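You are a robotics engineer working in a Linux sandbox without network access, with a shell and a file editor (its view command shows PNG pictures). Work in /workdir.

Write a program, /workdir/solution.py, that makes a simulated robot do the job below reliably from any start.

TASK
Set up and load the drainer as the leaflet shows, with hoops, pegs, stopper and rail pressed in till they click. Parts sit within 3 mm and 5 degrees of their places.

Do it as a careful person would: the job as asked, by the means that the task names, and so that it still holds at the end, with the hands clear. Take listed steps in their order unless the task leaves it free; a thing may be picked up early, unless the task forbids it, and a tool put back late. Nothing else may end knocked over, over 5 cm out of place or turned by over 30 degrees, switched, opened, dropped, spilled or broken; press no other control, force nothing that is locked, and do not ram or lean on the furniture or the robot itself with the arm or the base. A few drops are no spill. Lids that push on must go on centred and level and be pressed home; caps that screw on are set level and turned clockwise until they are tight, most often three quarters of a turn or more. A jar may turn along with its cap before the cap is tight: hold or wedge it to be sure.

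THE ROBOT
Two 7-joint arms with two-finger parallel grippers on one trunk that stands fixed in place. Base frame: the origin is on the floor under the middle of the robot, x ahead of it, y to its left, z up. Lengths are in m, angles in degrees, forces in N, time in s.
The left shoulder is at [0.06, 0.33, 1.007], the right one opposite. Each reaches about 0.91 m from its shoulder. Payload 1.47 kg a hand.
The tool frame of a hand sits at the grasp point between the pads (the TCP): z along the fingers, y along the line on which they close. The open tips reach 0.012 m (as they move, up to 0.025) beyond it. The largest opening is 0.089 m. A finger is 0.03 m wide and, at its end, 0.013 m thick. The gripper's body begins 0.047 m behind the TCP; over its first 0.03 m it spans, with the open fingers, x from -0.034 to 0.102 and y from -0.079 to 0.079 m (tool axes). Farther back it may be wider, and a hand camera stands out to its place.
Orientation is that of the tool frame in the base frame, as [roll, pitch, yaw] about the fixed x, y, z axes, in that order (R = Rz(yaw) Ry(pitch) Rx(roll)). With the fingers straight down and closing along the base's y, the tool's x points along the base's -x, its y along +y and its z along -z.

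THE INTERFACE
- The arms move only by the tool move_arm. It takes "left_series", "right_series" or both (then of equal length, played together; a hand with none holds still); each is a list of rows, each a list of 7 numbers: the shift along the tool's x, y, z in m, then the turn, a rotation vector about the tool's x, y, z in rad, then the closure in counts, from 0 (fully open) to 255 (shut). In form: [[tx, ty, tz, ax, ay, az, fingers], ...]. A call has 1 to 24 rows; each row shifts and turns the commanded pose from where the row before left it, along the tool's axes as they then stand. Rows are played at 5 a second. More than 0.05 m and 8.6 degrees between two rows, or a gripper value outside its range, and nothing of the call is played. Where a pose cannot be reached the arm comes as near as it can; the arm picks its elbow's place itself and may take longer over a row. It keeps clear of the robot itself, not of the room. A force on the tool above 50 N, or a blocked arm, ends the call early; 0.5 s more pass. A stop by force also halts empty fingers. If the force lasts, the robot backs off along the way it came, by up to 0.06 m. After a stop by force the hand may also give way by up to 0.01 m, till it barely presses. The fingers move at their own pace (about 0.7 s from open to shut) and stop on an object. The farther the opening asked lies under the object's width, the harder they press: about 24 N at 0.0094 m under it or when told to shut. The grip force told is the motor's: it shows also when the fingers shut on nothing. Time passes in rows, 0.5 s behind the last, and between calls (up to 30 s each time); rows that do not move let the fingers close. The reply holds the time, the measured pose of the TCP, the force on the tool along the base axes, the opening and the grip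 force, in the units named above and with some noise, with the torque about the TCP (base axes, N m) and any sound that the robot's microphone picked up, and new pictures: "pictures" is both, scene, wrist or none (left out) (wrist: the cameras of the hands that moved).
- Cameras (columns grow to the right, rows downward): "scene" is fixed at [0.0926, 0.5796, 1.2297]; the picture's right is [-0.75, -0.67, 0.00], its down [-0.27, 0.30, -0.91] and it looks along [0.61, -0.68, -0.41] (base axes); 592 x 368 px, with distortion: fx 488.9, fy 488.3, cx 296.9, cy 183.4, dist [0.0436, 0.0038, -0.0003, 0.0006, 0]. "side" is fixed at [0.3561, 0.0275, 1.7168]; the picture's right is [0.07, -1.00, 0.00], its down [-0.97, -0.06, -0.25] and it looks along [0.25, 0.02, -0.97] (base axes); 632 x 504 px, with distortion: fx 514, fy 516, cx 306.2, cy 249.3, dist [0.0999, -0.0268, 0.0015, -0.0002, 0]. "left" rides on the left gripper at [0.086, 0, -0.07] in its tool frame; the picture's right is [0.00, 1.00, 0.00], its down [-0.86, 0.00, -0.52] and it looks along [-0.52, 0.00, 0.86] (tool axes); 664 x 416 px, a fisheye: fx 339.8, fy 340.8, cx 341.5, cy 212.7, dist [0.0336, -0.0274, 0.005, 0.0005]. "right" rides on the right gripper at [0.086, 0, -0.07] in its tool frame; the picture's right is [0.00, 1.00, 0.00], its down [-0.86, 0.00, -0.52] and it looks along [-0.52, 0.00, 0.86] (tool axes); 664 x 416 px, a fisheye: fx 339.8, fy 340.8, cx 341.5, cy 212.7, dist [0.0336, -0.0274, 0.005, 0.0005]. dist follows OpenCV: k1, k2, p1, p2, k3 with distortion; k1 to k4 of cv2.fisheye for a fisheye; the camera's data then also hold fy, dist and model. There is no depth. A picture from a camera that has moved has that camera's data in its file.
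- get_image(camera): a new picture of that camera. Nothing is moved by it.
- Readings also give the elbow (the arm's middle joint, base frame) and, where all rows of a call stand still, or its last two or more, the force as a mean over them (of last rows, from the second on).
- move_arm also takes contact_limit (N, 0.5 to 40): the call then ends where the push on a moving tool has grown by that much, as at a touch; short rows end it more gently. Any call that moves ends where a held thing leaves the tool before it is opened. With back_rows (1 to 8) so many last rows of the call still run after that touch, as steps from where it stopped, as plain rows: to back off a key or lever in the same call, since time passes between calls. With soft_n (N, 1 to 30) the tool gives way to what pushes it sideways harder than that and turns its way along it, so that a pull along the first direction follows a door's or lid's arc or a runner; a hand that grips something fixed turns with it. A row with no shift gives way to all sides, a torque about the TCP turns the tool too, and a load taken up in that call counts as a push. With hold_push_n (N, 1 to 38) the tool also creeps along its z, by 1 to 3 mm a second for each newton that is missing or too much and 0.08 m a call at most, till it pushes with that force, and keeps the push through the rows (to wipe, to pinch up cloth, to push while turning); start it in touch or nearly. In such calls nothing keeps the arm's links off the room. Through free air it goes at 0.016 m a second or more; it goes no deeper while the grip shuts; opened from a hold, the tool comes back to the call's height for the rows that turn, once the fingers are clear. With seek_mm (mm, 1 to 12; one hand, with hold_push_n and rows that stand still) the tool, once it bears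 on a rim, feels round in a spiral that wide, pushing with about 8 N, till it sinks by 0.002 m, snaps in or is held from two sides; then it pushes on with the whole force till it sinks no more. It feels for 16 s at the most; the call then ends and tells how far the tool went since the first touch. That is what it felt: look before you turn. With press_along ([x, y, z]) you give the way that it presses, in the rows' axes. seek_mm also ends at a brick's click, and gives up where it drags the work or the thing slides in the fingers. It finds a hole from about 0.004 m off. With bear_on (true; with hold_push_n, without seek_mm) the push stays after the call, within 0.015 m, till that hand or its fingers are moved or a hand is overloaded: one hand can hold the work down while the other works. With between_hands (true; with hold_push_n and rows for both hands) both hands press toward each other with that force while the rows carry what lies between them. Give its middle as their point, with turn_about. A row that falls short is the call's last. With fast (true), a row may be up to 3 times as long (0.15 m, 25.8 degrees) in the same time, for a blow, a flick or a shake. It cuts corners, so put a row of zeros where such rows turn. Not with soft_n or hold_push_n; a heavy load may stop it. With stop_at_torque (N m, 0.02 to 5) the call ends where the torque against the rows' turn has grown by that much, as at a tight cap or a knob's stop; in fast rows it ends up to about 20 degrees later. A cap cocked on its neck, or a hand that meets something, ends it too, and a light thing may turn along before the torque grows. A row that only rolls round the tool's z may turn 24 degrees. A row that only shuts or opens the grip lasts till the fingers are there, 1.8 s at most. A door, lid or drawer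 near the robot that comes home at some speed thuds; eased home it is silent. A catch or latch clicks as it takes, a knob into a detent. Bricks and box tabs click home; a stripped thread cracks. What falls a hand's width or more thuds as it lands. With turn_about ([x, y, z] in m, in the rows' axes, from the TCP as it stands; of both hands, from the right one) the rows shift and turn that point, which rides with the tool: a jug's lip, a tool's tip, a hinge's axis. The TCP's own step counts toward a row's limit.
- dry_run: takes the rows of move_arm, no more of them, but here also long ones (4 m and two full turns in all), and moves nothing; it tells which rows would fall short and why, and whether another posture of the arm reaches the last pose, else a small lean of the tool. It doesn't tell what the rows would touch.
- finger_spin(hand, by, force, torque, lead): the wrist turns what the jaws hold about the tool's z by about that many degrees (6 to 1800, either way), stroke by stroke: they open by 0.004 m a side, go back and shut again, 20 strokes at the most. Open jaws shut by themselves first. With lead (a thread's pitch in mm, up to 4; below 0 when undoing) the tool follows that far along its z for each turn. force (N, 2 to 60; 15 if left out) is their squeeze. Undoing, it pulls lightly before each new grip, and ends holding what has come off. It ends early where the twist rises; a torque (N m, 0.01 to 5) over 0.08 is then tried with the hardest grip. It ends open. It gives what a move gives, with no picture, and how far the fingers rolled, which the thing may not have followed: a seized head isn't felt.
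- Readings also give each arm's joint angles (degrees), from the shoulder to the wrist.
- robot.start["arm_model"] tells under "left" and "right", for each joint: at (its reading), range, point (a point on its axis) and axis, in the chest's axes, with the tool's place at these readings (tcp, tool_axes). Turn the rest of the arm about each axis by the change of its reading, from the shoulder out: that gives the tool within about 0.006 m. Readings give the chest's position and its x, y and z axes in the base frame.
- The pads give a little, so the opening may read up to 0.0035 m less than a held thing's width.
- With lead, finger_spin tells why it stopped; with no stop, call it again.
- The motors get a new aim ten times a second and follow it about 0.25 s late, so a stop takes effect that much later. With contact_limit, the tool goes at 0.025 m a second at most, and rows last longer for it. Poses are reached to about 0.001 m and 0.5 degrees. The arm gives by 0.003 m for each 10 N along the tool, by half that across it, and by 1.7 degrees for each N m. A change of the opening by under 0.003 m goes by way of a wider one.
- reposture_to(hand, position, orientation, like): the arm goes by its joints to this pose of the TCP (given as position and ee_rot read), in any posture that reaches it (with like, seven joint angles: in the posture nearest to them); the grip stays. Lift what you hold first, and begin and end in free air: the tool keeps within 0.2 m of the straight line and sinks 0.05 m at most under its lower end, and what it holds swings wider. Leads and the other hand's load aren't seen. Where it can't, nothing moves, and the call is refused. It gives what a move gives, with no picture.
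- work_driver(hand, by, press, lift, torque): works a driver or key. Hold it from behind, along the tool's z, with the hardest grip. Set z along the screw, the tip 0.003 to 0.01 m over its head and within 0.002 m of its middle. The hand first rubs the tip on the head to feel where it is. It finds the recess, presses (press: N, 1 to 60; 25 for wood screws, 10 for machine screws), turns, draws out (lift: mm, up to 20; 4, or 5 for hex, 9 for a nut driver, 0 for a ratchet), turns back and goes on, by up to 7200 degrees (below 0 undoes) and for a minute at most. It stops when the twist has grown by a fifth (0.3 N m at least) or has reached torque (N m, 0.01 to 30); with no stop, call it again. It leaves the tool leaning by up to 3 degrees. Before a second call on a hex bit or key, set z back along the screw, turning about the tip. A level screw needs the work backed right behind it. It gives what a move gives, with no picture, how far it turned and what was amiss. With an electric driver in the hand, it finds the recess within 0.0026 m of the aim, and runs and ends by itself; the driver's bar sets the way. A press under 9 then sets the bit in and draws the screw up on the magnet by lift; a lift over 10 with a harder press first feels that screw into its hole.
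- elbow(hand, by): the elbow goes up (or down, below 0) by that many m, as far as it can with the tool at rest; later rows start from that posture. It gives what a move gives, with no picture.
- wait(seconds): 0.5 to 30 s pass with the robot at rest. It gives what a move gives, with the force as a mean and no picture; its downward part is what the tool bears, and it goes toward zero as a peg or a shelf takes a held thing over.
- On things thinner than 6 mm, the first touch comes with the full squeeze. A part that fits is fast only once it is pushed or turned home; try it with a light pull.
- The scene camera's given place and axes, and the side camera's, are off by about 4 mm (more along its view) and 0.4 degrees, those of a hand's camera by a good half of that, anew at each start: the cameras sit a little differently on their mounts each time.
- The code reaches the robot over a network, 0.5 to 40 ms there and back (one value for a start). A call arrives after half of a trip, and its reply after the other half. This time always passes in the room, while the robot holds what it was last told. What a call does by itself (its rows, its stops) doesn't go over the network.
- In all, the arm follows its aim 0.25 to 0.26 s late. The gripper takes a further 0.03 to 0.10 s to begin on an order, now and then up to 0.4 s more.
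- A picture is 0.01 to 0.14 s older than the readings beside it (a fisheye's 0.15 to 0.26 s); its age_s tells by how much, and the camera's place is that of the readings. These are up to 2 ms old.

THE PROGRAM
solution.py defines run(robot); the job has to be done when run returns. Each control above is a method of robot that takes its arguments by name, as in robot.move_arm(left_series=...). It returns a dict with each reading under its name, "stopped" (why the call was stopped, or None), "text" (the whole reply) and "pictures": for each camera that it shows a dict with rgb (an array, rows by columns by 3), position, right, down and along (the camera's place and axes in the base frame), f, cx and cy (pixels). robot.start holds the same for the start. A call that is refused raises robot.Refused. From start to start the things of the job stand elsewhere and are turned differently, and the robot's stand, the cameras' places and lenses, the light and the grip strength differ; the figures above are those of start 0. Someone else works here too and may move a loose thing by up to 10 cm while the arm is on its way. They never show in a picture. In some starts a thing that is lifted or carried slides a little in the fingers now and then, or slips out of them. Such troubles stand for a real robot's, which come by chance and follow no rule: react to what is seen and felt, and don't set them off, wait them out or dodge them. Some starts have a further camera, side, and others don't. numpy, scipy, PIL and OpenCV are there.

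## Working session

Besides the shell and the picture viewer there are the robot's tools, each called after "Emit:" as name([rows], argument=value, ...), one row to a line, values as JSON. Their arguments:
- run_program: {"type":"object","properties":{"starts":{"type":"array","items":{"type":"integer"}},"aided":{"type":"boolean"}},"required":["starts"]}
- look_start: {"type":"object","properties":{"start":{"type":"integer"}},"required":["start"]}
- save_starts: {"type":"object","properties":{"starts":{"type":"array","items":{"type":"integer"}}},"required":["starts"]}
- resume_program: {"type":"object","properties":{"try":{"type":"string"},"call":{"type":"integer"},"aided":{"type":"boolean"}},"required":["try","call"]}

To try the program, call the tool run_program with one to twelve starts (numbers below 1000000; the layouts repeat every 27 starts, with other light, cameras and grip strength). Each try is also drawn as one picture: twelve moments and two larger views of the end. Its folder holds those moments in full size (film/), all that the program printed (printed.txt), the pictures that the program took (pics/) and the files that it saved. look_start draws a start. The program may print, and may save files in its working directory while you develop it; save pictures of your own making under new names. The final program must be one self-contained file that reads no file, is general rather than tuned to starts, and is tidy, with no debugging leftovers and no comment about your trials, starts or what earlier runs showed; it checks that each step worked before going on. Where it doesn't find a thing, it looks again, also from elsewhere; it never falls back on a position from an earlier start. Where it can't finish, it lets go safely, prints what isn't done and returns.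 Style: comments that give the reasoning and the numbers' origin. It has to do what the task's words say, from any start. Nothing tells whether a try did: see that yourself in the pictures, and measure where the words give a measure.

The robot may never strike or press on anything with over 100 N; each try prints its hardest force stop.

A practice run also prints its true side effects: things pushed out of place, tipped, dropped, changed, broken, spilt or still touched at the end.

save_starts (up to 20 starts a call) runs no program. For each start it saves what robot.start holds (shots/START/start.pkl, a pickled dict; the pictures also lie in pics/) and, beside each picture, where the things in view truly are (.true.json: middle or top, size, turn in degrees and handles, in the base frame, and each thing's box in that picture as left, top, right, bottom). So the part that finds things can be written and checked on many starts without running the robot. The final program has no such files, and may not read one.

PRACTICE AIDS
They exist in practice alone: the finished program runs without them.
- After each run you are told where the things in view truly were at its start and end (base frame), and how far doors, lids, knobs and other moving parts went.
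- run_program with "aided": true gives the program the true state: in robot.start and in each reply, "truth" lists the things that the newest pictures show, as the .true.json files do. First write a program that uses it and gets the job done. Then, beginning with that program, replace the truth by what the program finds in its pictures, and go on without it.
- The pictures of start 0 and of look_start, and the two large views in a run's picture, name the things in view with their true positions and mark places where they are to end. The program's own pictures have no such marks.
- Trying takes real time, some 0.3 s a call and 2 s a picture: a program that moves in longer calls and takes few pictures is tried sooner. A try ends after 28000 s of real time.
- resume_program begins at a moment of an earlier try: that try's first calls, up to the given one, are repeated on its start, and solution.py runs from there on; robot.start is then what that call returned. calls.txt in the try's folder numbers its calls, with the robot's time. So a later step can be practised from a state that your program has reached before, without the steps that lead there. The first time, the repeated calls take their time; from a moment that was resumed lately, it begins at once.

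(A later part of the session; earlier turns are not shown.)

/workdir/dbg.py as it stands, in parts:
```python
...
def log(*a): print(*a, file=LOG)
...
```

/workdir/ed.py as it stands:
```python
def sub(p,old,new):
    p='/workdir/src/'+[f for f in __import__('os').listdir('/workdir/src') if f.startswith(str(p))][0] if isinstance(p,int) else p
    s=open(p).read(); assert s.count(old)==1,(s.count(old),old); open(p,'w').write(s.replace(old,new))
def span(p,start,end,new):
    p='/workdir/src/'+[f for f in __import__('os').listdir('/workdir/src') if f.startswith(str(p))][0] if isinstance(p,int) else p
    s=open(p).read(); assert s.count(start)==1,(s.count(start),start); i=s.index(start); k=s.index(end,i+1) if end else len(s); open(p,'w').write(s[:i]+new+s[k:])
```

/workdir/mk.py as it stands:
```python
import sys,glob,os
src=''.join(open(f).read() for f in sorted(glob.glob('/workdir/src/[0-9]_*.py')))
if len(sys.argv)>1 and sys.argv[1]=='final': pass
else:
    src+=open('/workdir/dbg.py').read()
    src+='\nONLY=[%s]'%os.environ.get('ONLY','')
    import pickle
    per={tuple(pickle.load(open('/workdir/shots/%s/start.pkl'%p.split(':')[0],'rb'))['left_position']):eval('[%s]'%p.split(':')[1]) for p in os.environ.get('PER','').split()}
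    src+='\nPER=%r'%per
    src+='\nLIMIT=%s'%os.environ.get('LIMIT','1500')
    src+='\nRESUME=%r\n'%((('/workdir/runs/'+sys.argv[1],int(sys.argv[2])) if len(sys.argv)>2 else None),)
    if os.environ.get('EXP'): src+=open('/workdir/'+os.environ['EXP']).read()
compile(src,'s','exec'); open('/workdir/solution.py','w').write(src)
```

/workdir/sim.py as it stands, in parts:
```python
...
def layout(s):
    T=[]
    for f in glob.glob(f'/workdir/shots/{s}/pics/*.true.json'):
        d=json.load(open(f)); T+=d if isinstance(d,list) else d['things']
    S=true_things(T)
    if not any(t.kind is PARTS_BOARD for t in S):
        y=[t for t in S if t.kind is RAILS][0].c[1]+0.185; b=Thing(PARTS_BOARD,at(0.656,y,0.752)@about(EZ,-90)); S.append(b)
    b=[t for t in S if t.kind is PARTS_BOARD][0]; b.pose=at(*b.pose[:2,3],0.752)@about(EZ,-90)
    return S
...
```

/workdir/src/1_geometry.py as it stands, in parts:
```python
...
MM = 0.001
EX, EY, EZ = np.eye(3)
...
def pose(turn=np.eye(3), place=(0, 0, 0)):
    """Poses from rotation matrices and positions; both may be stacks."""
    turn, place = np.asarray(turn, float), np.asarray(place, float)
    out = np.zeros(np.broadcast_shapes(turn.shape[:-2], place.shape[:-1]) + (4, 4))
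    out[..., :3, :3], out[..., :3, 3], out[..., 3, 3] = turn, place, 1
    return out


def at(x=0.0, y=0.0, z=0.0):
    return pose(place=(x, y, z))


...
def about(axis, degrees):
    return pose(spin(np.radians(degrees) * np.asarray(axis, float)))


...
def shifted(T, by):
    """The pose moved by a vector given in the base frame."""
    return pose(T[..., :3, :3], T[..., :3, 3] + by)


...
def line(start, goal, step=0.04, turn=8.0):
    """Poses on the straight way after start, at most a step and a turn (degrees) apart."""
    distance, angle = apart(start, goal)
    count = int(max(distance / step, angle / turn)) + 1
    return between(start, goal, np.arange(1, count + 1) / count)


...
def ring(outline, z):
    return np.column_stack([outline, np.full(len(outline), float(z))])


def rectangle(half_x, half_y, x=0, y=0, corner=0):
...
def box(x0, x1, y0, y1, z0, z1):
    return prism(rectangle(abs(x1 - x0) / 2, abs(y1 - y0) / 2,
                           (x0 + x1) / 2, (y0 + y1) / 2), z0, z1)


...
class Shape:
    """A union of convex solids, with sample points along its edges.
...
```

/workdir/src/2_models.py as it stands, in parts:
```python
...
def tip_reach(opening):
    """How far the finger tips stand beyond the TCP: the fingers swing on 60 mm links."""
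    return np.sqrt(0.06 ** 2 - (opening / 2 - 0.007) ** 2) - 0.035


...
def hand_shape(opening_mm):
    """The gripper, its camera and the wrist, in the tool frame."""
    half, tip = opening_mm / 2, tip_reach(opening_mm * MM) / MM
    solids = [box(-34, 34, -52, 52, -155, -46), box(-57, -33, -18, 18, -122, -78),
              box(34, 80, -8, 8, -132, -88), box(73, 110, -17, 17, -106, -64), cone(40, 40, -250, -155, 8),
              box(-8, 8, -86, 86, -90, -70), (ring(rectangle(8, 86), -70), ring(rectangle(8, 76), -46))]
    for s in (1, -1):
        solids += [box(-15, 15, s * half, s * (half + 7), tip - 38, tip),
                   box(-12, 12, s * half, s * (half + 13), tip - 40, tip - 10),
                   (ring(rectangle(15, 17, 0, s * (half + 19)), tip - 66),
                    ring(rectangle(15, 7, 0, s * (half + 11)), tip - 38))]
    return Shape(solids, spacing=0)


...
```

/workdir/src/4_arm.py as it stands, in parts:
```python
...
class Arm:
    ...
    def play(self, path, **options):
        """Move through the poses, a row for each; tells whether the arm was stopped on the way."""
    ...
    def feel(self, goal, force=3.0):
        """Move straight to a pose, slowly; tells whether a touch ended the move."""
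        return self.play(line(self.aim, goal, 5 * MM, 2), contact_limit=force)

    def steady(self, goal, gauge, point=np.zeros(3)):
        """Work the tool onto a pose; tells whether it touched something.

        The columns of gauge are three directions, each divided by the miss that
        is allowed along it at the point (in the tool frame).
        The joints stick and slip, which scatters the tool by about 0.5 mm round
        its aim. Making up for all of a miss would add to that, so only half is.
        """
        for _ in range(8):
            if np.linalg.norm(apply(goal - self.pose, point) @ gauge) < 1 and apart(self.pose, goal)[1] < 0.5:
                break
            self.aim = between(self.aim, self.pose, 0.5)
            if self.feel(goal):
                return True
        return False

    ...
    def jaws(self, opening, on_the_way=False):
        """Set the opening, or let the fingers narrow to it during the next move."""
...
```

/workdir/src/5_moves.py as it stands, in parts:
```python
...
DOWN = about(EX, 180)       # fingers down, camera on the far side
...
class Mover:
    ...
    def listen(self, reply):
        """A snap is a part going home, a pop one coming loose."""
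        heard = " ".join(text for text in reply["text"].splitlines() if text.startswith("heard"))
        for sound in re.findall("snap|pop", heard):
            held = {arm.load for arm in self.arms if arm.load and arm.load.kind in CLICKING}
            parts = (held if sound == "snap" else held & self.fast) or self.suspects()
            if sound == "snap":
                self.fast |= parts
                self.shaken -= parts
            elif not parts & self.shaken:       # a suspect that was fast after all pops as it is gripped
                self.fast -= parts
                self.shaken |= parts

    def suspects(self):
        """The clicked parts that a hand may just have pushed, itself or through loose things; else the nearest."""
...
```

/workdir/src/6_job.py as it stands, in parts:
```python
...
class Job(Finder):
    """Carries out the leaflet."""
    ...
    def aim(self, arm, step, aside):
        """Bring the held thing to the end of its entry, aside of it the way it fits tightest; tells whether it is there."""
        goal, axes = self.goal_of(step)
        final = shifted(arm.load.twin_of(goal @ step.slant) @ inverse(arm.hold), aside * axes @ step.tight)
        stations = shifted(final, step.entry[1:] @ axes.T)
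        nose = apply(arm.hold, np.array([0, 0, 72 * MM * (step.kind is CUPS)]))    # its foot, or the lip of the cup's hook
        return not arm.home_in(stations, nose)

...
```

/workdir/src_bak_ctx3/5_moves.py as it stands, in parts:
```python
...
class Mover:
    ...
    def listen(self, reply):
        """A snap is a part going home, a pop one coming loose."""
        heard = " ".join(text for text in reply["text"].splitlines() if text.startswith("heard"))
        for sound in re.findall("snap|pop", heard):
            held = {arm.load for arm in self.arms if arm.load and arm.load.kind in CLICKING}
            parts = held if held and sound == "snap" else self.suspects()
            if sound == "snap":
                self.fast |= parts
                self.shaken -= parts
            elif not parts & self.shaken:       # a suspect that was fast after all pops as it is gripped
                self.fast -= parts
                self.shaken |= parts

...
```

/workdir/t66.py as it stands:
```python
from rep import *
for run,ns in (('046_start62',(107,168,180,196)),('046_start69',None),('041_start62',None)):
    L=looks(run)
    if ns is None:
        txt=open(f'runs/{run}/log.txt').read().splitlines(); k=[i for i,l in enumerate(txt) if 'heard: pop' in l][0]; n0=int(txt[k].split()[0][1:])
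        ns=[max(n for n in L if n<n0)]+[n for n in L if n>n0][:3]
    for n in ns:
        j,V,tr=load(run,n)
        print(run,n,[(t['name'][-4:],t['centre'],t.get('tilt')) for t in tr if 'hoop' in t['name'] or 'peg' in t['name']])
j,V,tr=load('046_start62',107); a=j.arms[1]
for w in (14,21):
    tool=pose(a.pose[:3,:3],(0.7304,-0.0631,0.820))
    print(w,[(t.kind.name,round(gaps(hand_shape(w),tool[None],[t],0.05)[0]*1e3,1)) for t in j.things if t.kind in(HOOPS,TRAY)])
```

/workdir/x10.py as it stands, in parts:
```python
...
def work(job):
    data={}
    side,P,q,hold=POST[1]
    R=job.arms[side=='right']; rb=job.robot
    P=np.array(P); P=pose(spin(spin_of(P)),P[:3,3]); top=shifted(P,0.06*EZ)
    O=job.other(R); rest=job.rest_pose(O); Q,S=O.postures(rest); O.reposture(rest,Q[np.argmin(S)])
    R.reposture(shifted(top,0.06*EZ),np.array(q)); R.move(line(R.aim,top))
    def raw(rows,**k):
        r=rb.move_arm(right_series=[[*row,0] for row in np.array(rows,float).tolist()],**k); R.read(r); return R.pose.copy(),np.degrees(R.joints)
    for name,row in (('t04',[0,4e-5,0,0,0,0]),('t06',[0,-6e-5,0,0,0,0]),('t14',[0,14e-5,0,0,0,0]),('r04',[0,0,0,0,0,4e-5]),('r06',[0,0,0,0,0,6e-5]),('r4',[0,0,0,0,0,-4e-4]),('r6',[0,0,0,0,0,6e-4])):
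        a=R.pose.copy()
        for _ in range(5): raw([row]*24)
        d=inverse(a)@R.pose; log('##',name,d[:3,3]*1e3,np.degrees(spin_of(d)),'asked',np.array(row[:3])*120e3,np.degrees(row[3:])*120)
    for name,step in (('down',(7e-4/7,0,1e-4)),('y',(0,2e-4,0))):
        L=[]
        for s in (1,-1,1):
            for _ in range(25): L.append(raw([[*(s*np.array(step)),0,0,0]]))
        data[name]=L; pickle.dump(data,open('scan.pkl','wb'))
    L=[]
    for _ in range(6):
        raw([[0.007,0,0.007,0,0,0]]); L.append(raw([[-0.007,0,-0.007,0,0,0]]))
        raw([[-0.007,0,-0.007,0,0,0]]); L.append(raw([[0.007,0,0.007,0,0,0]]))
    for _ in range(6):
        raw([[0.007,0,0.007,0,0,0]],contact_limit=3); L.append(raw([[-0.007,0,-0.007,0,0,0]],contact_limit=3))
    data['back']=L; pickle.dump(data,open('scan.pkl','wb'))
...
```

```bash
cd /workdir; export OMP_NUM_THREADS=1 OPENBLAS_NUM_THREADS=1; cat > /tmp/e.py <<'EOF'
import sys; sys.path.insert(0,'/workdir')
from ed import *
sub(2,'''    for s in (1, -1):
        solids += [box(-15, 15, s * half, s * (half + 7), tip - 38, tip),''','''    # Beside each finger swings a thin link, whose corner was found by touch: 68 mm from a pivot at (16, -75).
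    swung = np.arcsin((half - 7) / 60) + np.radians(25)
    for s in (1, -1):
        solids += [box(-4, 4, s * half, s * (17.5 + 68 * np.sin(swung)), -75, 68 * np.cos(swung) - 74.5),
                   box(-15, 15, s * half, s * (half + 7), tip - 38, tip),''')
EOF
python3 /tmp/e.py; python3 t66.py | tail -2; cp simall.txt simall_old.txt; cat simall_old.txt | cut -c1-200 | head -40; (for n in 0 2 4 6 8 10 12 14 16 18 20 22 24 26; do timeout 400 python3 sim.py $n 2>&1 | uniq; done > sa0.txt) & (for n in 1 3 5 7 9 13 15 17 19 21 23 25; do timeout 400 python3 sim.py $n 2>&1 | uniq; done > sa1.txt) & sleep 420; cat sa0.txt sa1.txt | cut -c1-220
```

```text
14 [('base', np.float64(17.3)), ('hoop', np.float64(35.3)), ('hoop', np.float64(5.8)), ('hoop', np.float64(17.8))]
21 [('base', np.float64(17.4)), ('hoop', np.float64(35.3)), ('hoop', np.float64(2.3)), ('hoop', np.float64(17.8))]
2 done 13 t 559 rep 12 cpu 57 arms -0.000 hooL0.1 hooL0.7 hooL0.7 pegL0.2 pegL0.1 stoL1.8 raiR0.0 cupR1.4 divR2.4 sauL0.1 sauL0.2 glaL1.2 glaL0.4
1 done 13 t 577 rep 10 cpu 142 arms 0.007 hooL0.1 hooR1.0 hooR0.8 pegR0.2 pegR0.1 stoR0.5 raiR0.0 cupR1.5 divR2.5 sauR0.2 sauR0.3 glaR0.2 glaR0.4
3 done 13 t 584 rep 16 cpu 72 arms -0.007 hooL0.1 hooL0.7 hooL0.7 pegL0.2 pegL0.1 stoR0.6 raiR0.0 cupR0.9 divR2.4 sauL0.1 sauL0.2 glaL1.2 glaL0.4
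4 done 13 t 622 rep 15 cpu 111 arms -0.030 hooL0.1 hooL1.0 hooR1.0 pegR0.3 pegR0.1 stoR0.6 raiR0.0 cupR1.8 divR2.4 sauL0.2 sauL0.2 glaR0.5 glaR0.4
5 done 13 t 540 rep 8 cpu 47 arms 0.019 hooL0.1 hooL1.0 hooR1.0 pegR0.3 pegR0.1 stoR1.3 raiR0.0 cupR0.7 divR4.3 sauL0.2 sauL0.2 glaR0.5 glaR0.4
6 done 13 t 559 rep 9 cpu 59 arms -0.020 hooL0.1 hooL0.7 hooL0.9 pegL0.2 pegL0.1 stoR0.5 raiR0.0 cupR0.5 divR2.8 sauL0.2 sauL0.2 glaR1.7 glaR0.5
7 done 13 t 543 rep 9 cpu 67 arms 0.015 hooL0.1 hooL0.7 hooL0.9 pegL0.2 pegL0.1 stoR2.2 raiR0.0 cupR0.4 divR3.0 sauL0.2 sauL0.2 glaR1.7 glaR0.5
9 done 13 t 536 rep 7 cpu 64 arms 0.025 hooL0.1 hooL0.7 hooL0.9 pegL0.2 pegL0.1 stoR0.6 raiR0.0 cupR2.4 divL2.2 sauL0.2 sauL0.2 glaR1.7 glaR0.5
10 done 13 t 559 rep 14 cpu 63 arms -0.029 hooL0.1 hooL0.6 hooL0.7 pegL0.2 pegL0.1 stoR1.7 raiR0.1 cupR2.4 divR2.5 sauL0.1 sauL0.2 glaL0.7 glaL0.4
12 done 13 t 548 rep 9 cpu 65 arms 0.024 hooL0.1 hooL0.7 hooL0.9 pegL0.2 pegL0.1 stoR0.6 raiR0.0 cupR1.8 divL2.0 sauL0.2 sauL0.2 glaR1.7 glaR0.5
13 done 13 t 583 rep 10 cpu 119 arms 0.004 hooL0.1 hooR1.0 hooR0.8 pegR0.2 pegR0.1 stoR1.0 raiR0.0 cupR2.0 divR2.4 sauR0.2 sauR0.3 glaR0.2 glaR0.4
14 done 13 t 552 rep 12 cpu 72 arms -0.029 hooL0.1 hooL0.6 hooL0.7 pegL0.2 pegL0.1 stoR1.0 raiR0.1 cupR1.9 divR2.6 sauL0.1 sauL0.2 glaL0.7 glaL0.4
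15 done 13 t 562 rep 12 cpu 131 arms 0.022 hooL0.1 hooL0.7 hooL0.7 pegL0.2 pegL0.1 stoR1.2 raiR0.0 cupR1.4 divR7.0 sauL0.1 sauL0.2 glaL1.3 glaL0.5
16 done 13 t 545 rep 8 cpu 75 arms -0.013 hooL0.1 hooL0.7 hooL0.9 pegL0.2 pegL0.1 stoR1.2 raiR0.0 cupR0.4 divL3.2 sauL0.2 sauL0.2 glaR1.7 glaR0.5
17 done 13 t 569 rep 12 cpu 65 arms -0.017 hooL0.1 hooL0.7 hooL0.7 pegL0.2 pegL0.1 stoR0.6 raiR0.0 cupR2.0 divL2.0 sauL0.1 sauL0.2 glaL1.2 glaL0.4
18 done 13 t 527 rep 11 cpu 63 arms -0.006 hooL0.1 hooL0.7 hooL0.7 pegL0.2 pegL0.1 stoR1.0 raiR0.1 cupR0.7 divR4.5 sauL0.1 sauL0.2 glaL1.2 glaL0.4
19 done 13 t 549 rep 8 cpu 66 arms 0.025 hooL0.1 hooL0.7 hooL0.9 pegL0.2 pegL0.1 stoR0.7 raiR0.0 cupR3.0 divR2.8 sauL0.2 sauL0.2 glaR1.7 glaR0.5
20 done 13 t 561 rep 7 cpu 70 arms -0.021 hooL0.1 hooL0.7 hooL0.9 pegL0.2 pegL0.1 stoR0.6 raiR0.0 cupR0.4 divR5.3 sauL0.2 sauL0.2 glaR1.7 glaR0.5
21 done 13 t 526 rep 5 cpu 72 arms 0.002 hooL0.1 hooL0.7 hooL0.9 pegL0.2 pegL0.1 stoR0.6 raiR0.0 cupR0.6 divR4.8 sauL0.2 sauL0.2 glaR1.7 glaR0.5
22 done 13 t 557 rep 7 cpu 89 arms 0.004 hooL0.1 hooL0.7 hooL0.9 pegL0.2 pegL0.1 stoR1.0 raiR0.0 cupR0.8 divL2.3 sauL0.2 sauL0.2 glaR1.7 glaR0.5
23 done 13 t 562 rep 11 cpu 51 arms 0.012 hooL0.1 hooR1.0 hooR0.8 pegR0.2 pegR0.1 stoR3.8 raiR0.0 cupR1.0 divR2.4 sauR0.2 sauR0.3 glaR0.2 glaR0.4
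24 done 13 t 542 rep 7 cpu 70 arms 0.026 hooL0.1 hooL0.7 hooL0.9 pegL0.2 pegL0.1 stoR0.6 raiR0.0 cupR0.5 divR4.9 sauL0.2 sauL0.2 glaR1.7 glaR0.5
25 done 13 t 618 rep 11 cpu 161 arms -0.030 hooL0.1 hooL0.7 hooL0.9 pegL0.2 pegL0.1 stoR0.5 raiR0.0 cupR1.3 divR2.4 sauL0.2 sauL0.2 glaR1.7 glaR0.5
26 done 13 t 540 rep 6 cpu 63 arms -0.003 hooL0.1 hooL0.7 hooL0.9 pegL0.2 pegL0.1 stoR0.7 raiR0.0 cupR0.4 divR2.6 sauL0.2 sauL0.2 glaR1.7 glaR0.5
0 done 13 t 547 rep 5 cpu 52 arms 0.001 hooL0.1 hooL0.7 hooL0.9 pegL0.2 pegL0.1 stoR0.6 raiR0.0 cupR1.2 divR2.3 sauL0.2 sauL0.2 glaR1.7 glaR0.5
2 done 13 t 577 rep 12 cpu 53 arms -0.000 hooL0.1 hooL0.7 hooL0.7 pegL0.2 pegL0.1 stoL1.8 raiR0.0 cupR1.4 divR2.4 sauL0.1 sauL0.2 glaL1.2 glaL0.4
4 done 13 t 578 rep 14 cpu 46 arms -0.029 hooL0.1 hooL1.0 hooR1.0 pegR0.3 pegR0.1 stoR0.6 raiR0.0 cupR1.8 divR7.0 sauL0.2 sauL0.2 glaR0.5 glaR0.4
6 done 13 t 563 rep 9 cpu 41 arms -0.020 hooL0.1 hooL0.7 hooL0.9 pegL0.2 pegL0.1 stoR0.5 raiR0.0 cupR0.5 divR2.8 sauL0.2 sauL0.2 glaR1.7 glaR0.5
8 done 13 t 587 rep 13 cpu 37 arms -0.029 hooL0.1 hooL1.0 hooR1.0 pegR0.3 pegR0.1 stoR1.7 raiR0.0 cupR2.5 divR5.6 sauL0.2 sauL0.2 glaR0.5 glaR0.4
10 done 13 t 574 rep 13 cpu 41 arms -0.029 hooL0.1 hooL0.6 hooL0.7 pegL0.2 pegL0.1 stoR1.4 raiR0.1 cupR2.0 divR2.5 sauL0.1 sauL0.2 glaL0.7 glaL0.4
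12 done 13 t 562 rep 8 cpu 57 arms -0.019 hooL0.1 hooL0.7 hooL0.9 pegL0.2 pegL0.1 stoR0.6 raiR0.0 cupR1.8 divL2.0 sauL0.2 sauL0.2 glaR1.7 glaR0.5
14 done 13 t 574 rep 12 cpu 44 arms -0.029 hooL0.1 hooL0.6 hooL0.7 pegL0.2 pegL0.1 stoR1.0 raiR0.1 cupR1.9 divL2.5 sauL0.1 sauL0.2 glaL0.7 glaL0.4
1 done 13 t 574 rep 7 cpu 95 arms 0.017 hooL0.1 hooR1.0 hooR0.8 pegR0.2 pegR0.1 stoR0.5 raiR0.0 cupR1.1 divR2.5 sauR0.2 sauR0.3 glaR0.2 glaR0.4
3 done 13 t 556 rep 13 cpu 48 arms 0.001 hooL0.1 hooL0.7 hooL0.7 pegL0.2 pegL0.1 stoR0.6 raiR0.0 cupR2.5 divR2.4 sauL0.1 sauL0.2 glaL1.2 glaL0.4
5 done 13 t 557 rep 8 cpu 35 arms 0.019 hooL0.1 hooL1.0 hooR1.0 pegR0.3 pegR0.1 stoR1.3 raiR0.0 cupR0.7 divR4.3 sauL0.2 sauL0.2 glaR0.5 glaR0.4
7 done 13 t 550 rep 8 cpu 46 arms 0.002 hooL0.1 hooL0.7 hooL0.9 pegL0.2 pegL0.1 stoR2.1 raiR0.0 cupR0.4 divR3.0 sauL0.2 sauL0.2 glaR1.7 glaR0.5
9 done 13 t 551 rep 7 cpu 45 arms 0.025 hooL0.1 hooL0.7 hooL0.9 pegL0.2 pegL0.1 stoR0.6 raiR0.0 cupR2.4 divL2.2 sauL0.2 sauL0.2 glaR1.7 glaR0.5
13 done 13 t 598 rep 10 cpu 89 arms 0.004 hooL0.1 hooR1.0 hooR0.8 pegR0.2 pegR0.1 stoR1.0 raiR0.0 cupR2.0 divR2.4 sauR0.2 sauR0.3 glaR0.2 glaR0.4
```

```bash
cd /workdir; cat sa0.txt sa1.txt | tail -n +14 | cut -c1-200 | tail -14; cat > x13.py <<'EOF'
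def _work(self):
    arm = self.arms[1]; Y = -0.20
    def goto(p): arm.play(line(arm.aim, p))
    for heading, widths in ((90, (21, 57)), (0, (21,))):
        R = about(EZ, heading) @ DOWN
        for w in widths:
            goto(pose(arm.aim[:3, :3], (0.44, Y, 0.86)))
            goto(at(0.44, Y, 0.86) @ R); arm.jaws(w * MM)
            out = []; tip = tip_reach(arm.width)
            for d in (34, 28, 22, 17, 13, 10, 7, 5, 3, 2):
                arm.feel(at(arm.pose[0, 3] - (0.003 if out else 0), Y, 0.752 + tip - d * MM) @ R, 6)
                arm.play(line(arm.aim, shifted(arm.aim, (0.08 if not out else 0.016) * EX), 4 * MM if not out else 1.5 * MM), contact_limit=3)
                out.append('%.1f:%.1f' % ((0.752 + tip - arm.pose[2, 3]) * 1e3, 515 - arm.pose[0, 3] * 1e3 - (arm.width * 500 if heading else 0)))
                arm.play(line(arm.aim, shifted(arm.aim, -0.002 * EX)))
            log('## heading', heading, 'w %.1f' % (arm.width * 1e3), *out)
            goto(shifted(arm.aim, -0.02 * EX))
Job.work = _work
Job.finish = lambda s: None
EOF
EXP=x13.py python3 mk.py
```

```text
9 done 13 t 551 rep 7 cpu 45 arms 0.025 hooL0.1 hooL0.7 hooL0.9 pegL0.2 pegL0.1 stoR0.6 raiR0.0 cupR2.4 divL2.2 sauL0.2 sauL0.2 glaR1.7 glaR0.5
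13 done 13 t 598 rep 10 cpu 89 arms 0.004 hooL0.1 hooR1.0 hooR0.8 pegR0.2 pegR0.1 stoR1.0 raiR0.0 cupR2.0 divR2.4 sauR0.2 sauR0.3 glaR0.2 glaR0.4
15 done 13 t 579 rep 12 cpu 58 arms 0.015 hooL0.1 hooL0.7 hooL0.7 pegL0.2 pegL0.1 stoR1.2 raiR0.0 cupR1.4 divR7.0 sauL0.1 sauL0.2 glaL1.3 glaL0.5
```

Emit:
run_program(starts=[0], aided=true)

```text
start 0: the program ran to its end; ended at 134 s after 103 calls; force stops 0; side effects: none; picture: runs/050_start0/film.png
truly, at the start (base frame, m): drainer base middle [0.701, -0.005, 0.767], turned -90.0 degrees; hooked cutlery cup middle [0.711, -0.283, 0.796], turned 17.0 degrees; cup divider middle [0.593, -0.141, 0.756], turned 25.0 degrees; saucer middle [0.716, 0.191, 0.813], turned -90.0 degrees; saucer middle [0.716, 0.256, 0.813], turned -90.0 degrees; amber tea glass middle [0.571, 0.185, 0.788], turned -90.0 degrees; amber tea glass middle [0.571, 0.275, 0.788], turned -90.0 degrees; saucer hoop middle [0.561, 0.105, 0.791], turned -90.0 degrees; saucer hoop middle [0.561, 0.06, 0.791], turned -90.0 degrees; saucer hoop middle [0.561, 0.015, 0.791], turned -90.0 degrees; orange peg middle [0.561, -0.035, 0.781], turned -90.0 degrees; orange peg middle [0.561, -0.08, 0.781], turned -90.0 degrees; black drain stopper middle [0.607, -0.322, 0.764], turned 60.0 degrees; steel rail middle [0.711, -0.19, 0.812], turned -90.0 degrees
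truly, at the end (base frame, m): drainer base middle [0.701, -0.005, 0.767], turned -90.0 degrees; hooked cutlery cup middle [0.711, -0.283, 0.796], turned 17.0 degrees; cup divider middle [0.593, -0.141, 0.756], turned 25.0 degrees; saucer middle [0.716, 0.191, 0.813], turned -90.0 degrees; saucer middle [0.716, 0.256, 0.813], turned -90.0 degrees; amber tea glass middle [0.571, 0.185, 0.788], turned -90.0 degrees; amber tea glass middle [0.571, 0.275, 0.788], turned -90.0 degrees; saucer hoop middle [0.561, 0.105, 0.791], turned -90.0 degrees; saucer hoop middle [0.561, 0.06, 0.791], turned -90.0 degrees; saucer hoop middle [0.561, 0.015, 0.791], turned -90.0 degrees; orange peg middle [0.561, -0.035, 0.781], turned -90.0 degrees; orange peg middle [0.561, -0.08, 0.781], turned -90.0 degrees; black drain stopper middle [0.607, -0.322, 0.764], turned 60.0 degrees; steel rail middle [0.711, -0.19, 0.812], turned -90.0 degrees; brown parts board middle [0.656, -0.005, 0.778], turned -90.0 degrees; yellow dish cloth middle [0.746, -0.464, 0.762]
Not done: hoop, hoop, hoop, peg, peg, stopper, rail, cup, divider, saucer, saucer, glass, glass
```

```bash
cd /workdir; grep "^##" runs/050_start0/log.txt; cat sa0.txt sa1.txt | sort -n | cut -c1-200 | awk '$1>14'
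```

```text
## heading 90 w 20.6 34.5:15.7 27.0:14.7 22.8:14.6 16.4:12.9 14.5:10.9 9.0:11.8 6.8:11.7 4.7:11.3 3.8:11.3 0.6:8.6
## heading 90 w 57.2 34.1:15.5 28.3:14.8 22.2:14.2 17.0:13.3 12.6:11.2 10.3:11.6 6.7:10.0 5.5:7.0 2.4:5.3 1.9:-7.8
## heading 0 w 20.5 34.6:15.0 28.0:15.0 22.1:15.2 17.3:15.1 12.0:14.8 10.5:14.1 6.6:14.0 5.2:13.9 2.6:14.0 2.1:14.0
15 done 13 t 579 rep 12 cpu 58 arms 0.015 hooL0.1 hooL0.7 hooL0.7 pegL0.2 pegL0.1 stoR1.2 raiR0.0 cupR1.4 divR7.0 sauL0.1 sauL0.2 glaL1.3 glaL0.5
16 done 13 t 549 rep 8 cpu 55 arms -0.013 hooL0.1 hooL0.7 hooL0.9 pegL0.2 pegL0.1 stoR1.2 raiR0.0 cupR0.4 divL3.2 sauL0.2 sauL0.2 glaR1.7 glaR0.5
17 done 13 t 578 rep 12 cpu 48 arms -0.017 hooL0.1 hooL0.7 hooL0.7 pegL0.2 pegL0.1 stoR0.6 raiR0.0 cupR2.0 divL2.0 sauL0.1 sauL0.2 glaL1.2 glaL0.4
18 done 13 t 521 rep 9 cpu 46 arms 0.022 hooL0.1 hooL0.7 hooL0.7 pegL0.2 pegL0.1 stoR1.0 raiR0.1 cupR0.7 divR4.5 sauL0.1 sauL0.2 glaL1.2 glaL0.4
19 done 13 t 558 rep 10 cpu 46 arms 0.021 hooL0.1 hooL0.7 hooL0.9 pegL0.2 pegL0.1 stoR0.7 raiR0.0 cupR2.5 divR2.8 sauL0.2 sauL0.2 glaR1.7 glaR0.5
20 done 13 t 566 rep 7 cpu 56 arms -0.021 hooL0.1 hooL0.7 hooL0.9 pegL0.2 pegL0.1 stoR0.6 raiR0.0 cupR0.4 divR5.3 sauL0.2 sauL0.2 glaR1.7 glaR0.5
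21 done 13 t 536 rep 5 cpu 58 arms 0.002 hooL0.1 hooL0.7 hooL0.9 pegL0.2 pegL0.1 stoR0.6 raiR0.0 cupR0.6 divR4.8 sauL0.2 sauL0.2 glaR1.7 glaR0.5
22 done 13 t 563 rep 7 cpu 58 arms 0.005 hooL0.1 hooL0.7 hooL0.9 pegL0.2 pegL0.1 stoR1.0 raiR0.0 cupR0.8 divL2.3 sauL0.2 sauL0.2 glaR1.7 glaR0.5
23 done 13 t 566 rep 10 cpu 45 arms 0.012 hooL0.1 hooR1.0 hooR0.8 pegR0.2 pegR0.1 stoR3.8 raiR0.0 cupR1.0 divR2.4 sauR0.2 sauR0.3 glaR0.2 glaR0.4
24 done 13 t 554 rep 6 cpu 53 arms 0.026 hooL0.1 hooL0.7 hooL0.9 pegL0.2 pegL0.1 stoR0.6 raiR0.0 cupR0.5 divR4.9 sauL0.2 sauL0.2 glaR1.7 glaR0.5
```

```bash
cd /workdir; export OMP_NUM_THREADS=1 OPENBLAS_NUM_THREADS=1; cat > /tmp/e.py <<'EOF'
import sys; sys.path.insert(0,'/workdir')
from ed import *
span(2,'    # Beside each finger swings','    return Shape(solids, spacing=0)','''    # Measured by touch: a finger thickens from 11 to 15 mm, and beside it swings a
    # thin link that the cameras do not show, 68 mm long, about a pivot at y = 16, z = -75.
    swung = np.arcsin((half - 7) / 60) + np.radians(25)
    for s in (1, -1):
        def section(inner, outer, z):
            return ring(rectangle(15, (outer - inner) / 2, 0, s * (half + (inner + outer) / 2)), tip - z)

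        solids += [(section(0, 15, 25), section(0, 11, 0)), (section(0, 15, 40), section(0, 15, 25)),
                   (section(2, 36, 66), section(4, 18, 38)),
                   box(-4, 4, s * half, s * (18 + 68 * np.sin(swung)), -75, 68 * np.cos(swung) - 74.5)]
''')
sub(5,'''            parts = (held if sound == "snap" else held & self.fast) or self.suspects()
''','''            parts = held if held and sound == "snap" else self.suspects()
''')
sub(6,'''        for _ in range(8):
            if step.part in self.fast:
                return''','''        for _ in range(6):
            if step.part in self.fast:
                return''')
EOF
python3 /tmp/e.py; python3 t66.py | tail -2; cat sa0.txt sa1.txt | sort -n > simall_old.txt; (for n in 0 2 4 6 8 10 12 14 16 18 20 22 24 26; do timeout 400 python3 sim.py $n 2>&1 | uniq; done > sa0.txt) & (for n in 1 3 5 7 9 13 15 17 19 21 23 25; do timeout 400 python3 sim.py $n 2>&1 | uniq; done > sa1.txt) & sleep 570; cat sa0.txt sa1.txt | cut -c1-220
```

```text
14 [('base', np.float64(17.3)), ('hoop', np.float64(35.3)), ('hoop', np.float64(5.3)), ('hoop', np.float64(17.8))]
21 [('base', np.float64(17.4)), ('hoop', np.float64(35.3)), ('hoop', np.float64(1.8)), ('hoop', np.float64(17.8))]
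0 done 13 t 560 rep 8 cpu 57 arms -0.117 hooL0.1 hooL0.7 hooL0.9 pegL0.2 pegL0.1 stoR0.7 raiR0.0 cupR1.2 divR2.3 sauL0.2 sauL0.2 glaR1.7 glaR0.5
2 done 13 t 594 rep 12 cpu 61 arms -0.028 hooL0.1 hooL0.7 hooL0.7 pegL0.2 pegL0.1 stoL2.8 raiR0.0 cupR1.4 divR2.4 sauL0.1 sauL0.2 glaL1.2 glaL0.4
4 done 13 t 582 rep 14 cpu 49 arms -0.030 hooL0.1 hooL1.0 hooR1.0 pegR0.3 pegR0.1 stoR0.6 raiR0.0 cupR1.8 divR7.0 sauL0.2 sauL0.2 glaR0.5 glaR0.4
6 done 13 t 562 rep 10 cpu 58 arms -0.020 hooL0.1 hooL0.7 hooL0.9 pegL0.2 pegL0.1 stoR0.5 raiR0.0 cupR0.5 divR3.1 sauL0.2 sauL0.2 glaR1.7 glaR0.5
8 done 13 t 598 rep 16 cpu 54 arms -0.029 hooL0.1 hooL1.0 hooR1.0 pegR0.3 pegR0.1 stoR1.7 raiR0.2 cupR2.5 divR5.6 sauL0.2 sauL0.2 glaR0.5 glaR0.4
10 done 13 t 581 rep 14 cpu 51 arms -0.030 hooL0.1 hooL0.6 hooL0.7 pegL0.2 pegL0.1 stoR1.4 raiR0.1 cupR2.0 divR2.5 sauL0.1 sauL0.2 glaL0.7 glaL0.4
12 done 13 t 563 rep 7 cpu 53 arms 0.001 hooL0.1 hooL0.7 hooL0.9 pegL0.2 pegL0.1 stoR0.6 raiR0.0 cupR1.8 divL2.1 sauL0.2 sauL0.2 glaR1.7 glaR0.5
14 done 13 t 575 rep 12 cpu 48 arms -0.029 hooL0.1 hooL0.6 hooL0.7 pegL0.2 pegL0.1 stoR1.0 raiR0.1 cupR1.9 divL2.5 sauL0.1 sauL0.2 glaL0.7 glaL0.4
16 done 13 t 538 rep 8 cpu 62 arms 0.025 hooL0.1 hooL0.7 hooL0.9 pegL0.2 pegL0.1 stoR1.2 raiR0.0 cupR0.4 divL3.2 sauL0.2 sauL0.2 glaR1.7 glaR0.5
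18 done 13 t 544 rep 12 cpu 61 arms -0.005 hooL0.1 hooL0.7 hooL0.7 pegL0.2 pegL0.1 stoR1.1 raiR0.1 cupR0.7 divR4.5 sauL0.1 sauL0.2 glaL1.2 glaL0.4
1 done 13 t 577 rep 6 cpu 92 arms 0.017 hooL0.1 hooR1.0 hooR0.8 pegR0.3 pegR0.1 stoR0.5 raiR0.0 cupR1.1 divR2.5 sauR0.2 sauR0.3 glaR0.2 glaR0.4
3 done 13 t 563 rep 14 cpu 52 arms -0.007 hooL0.1 hooL0.7 hooL0.7 pegL0.2 pegL0.1 stoR0.6 raiR0.0 cupR2.5 divR2.4 sauL0.1 sauL0.2 glaL1.2 glaL0.4
5 done 13 t 567 rep 9 cpu 50 arms 0.019 hooL0.1 hooL1.0 hooR1.0 pegR0.3 pegR0.1 stoR1.3 raiR0.0 cupR0.7 divR4.3 sauL0.2 sauL0.2 glaR0.5 glaR0.4
7 done 13 t 552 rep 8 cpu 63 arms 0.002 hooL0.1 hooL0.7 hooL0.9 pegL0.2 pegL0.1 stoR2.1 raiR0.0 cupR0.4 divR3.0 sauL0.2 sauL0.2 glaR1.7 glaR0.5
9 done 13 t 558 rep 8 cpu 57 arms 0.024 hooL0.1 hooL0.7 hooL0.9 pegL0.2 pegL0.1 stoR0.6 raiR0.0 cupR2.4 divL2.2 sauL0.2 sauL0.2 glaR1.7 glaR0.5
13 done 13 t 613 rep 10 cpu 92 arms 0.003 hooL0.1 hooR1.0 hooR0.8 pegR0.3 pegR0.1 stoR1.0 raiR0.0 cupR2.0 divR2.4 sauR0.2 sauR0.3 glaR0.2 glaR0.4
15 done 13 t 579 rep 12 cpu 64 arms 0.022 hooL0.1 hooL0.7 hooL0.7 pegL0.2 pegL0.1 stoR1.2 raiR0.0 cupR1.4 divR7.0 sauL0.1 sauL0.2 glaL1.3 glaL0.5
17 done 13 t 578 rep 12 cpu 55 arms -0.017 hooL0.1 hooL0.7 hooL0.7 pegL0.2 pegL0.1 stoR0.6 raiR0.0 cupR2.0 divL2.3 sauL0.1 sauL0.2 glaL1.2 glaL0.4
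```

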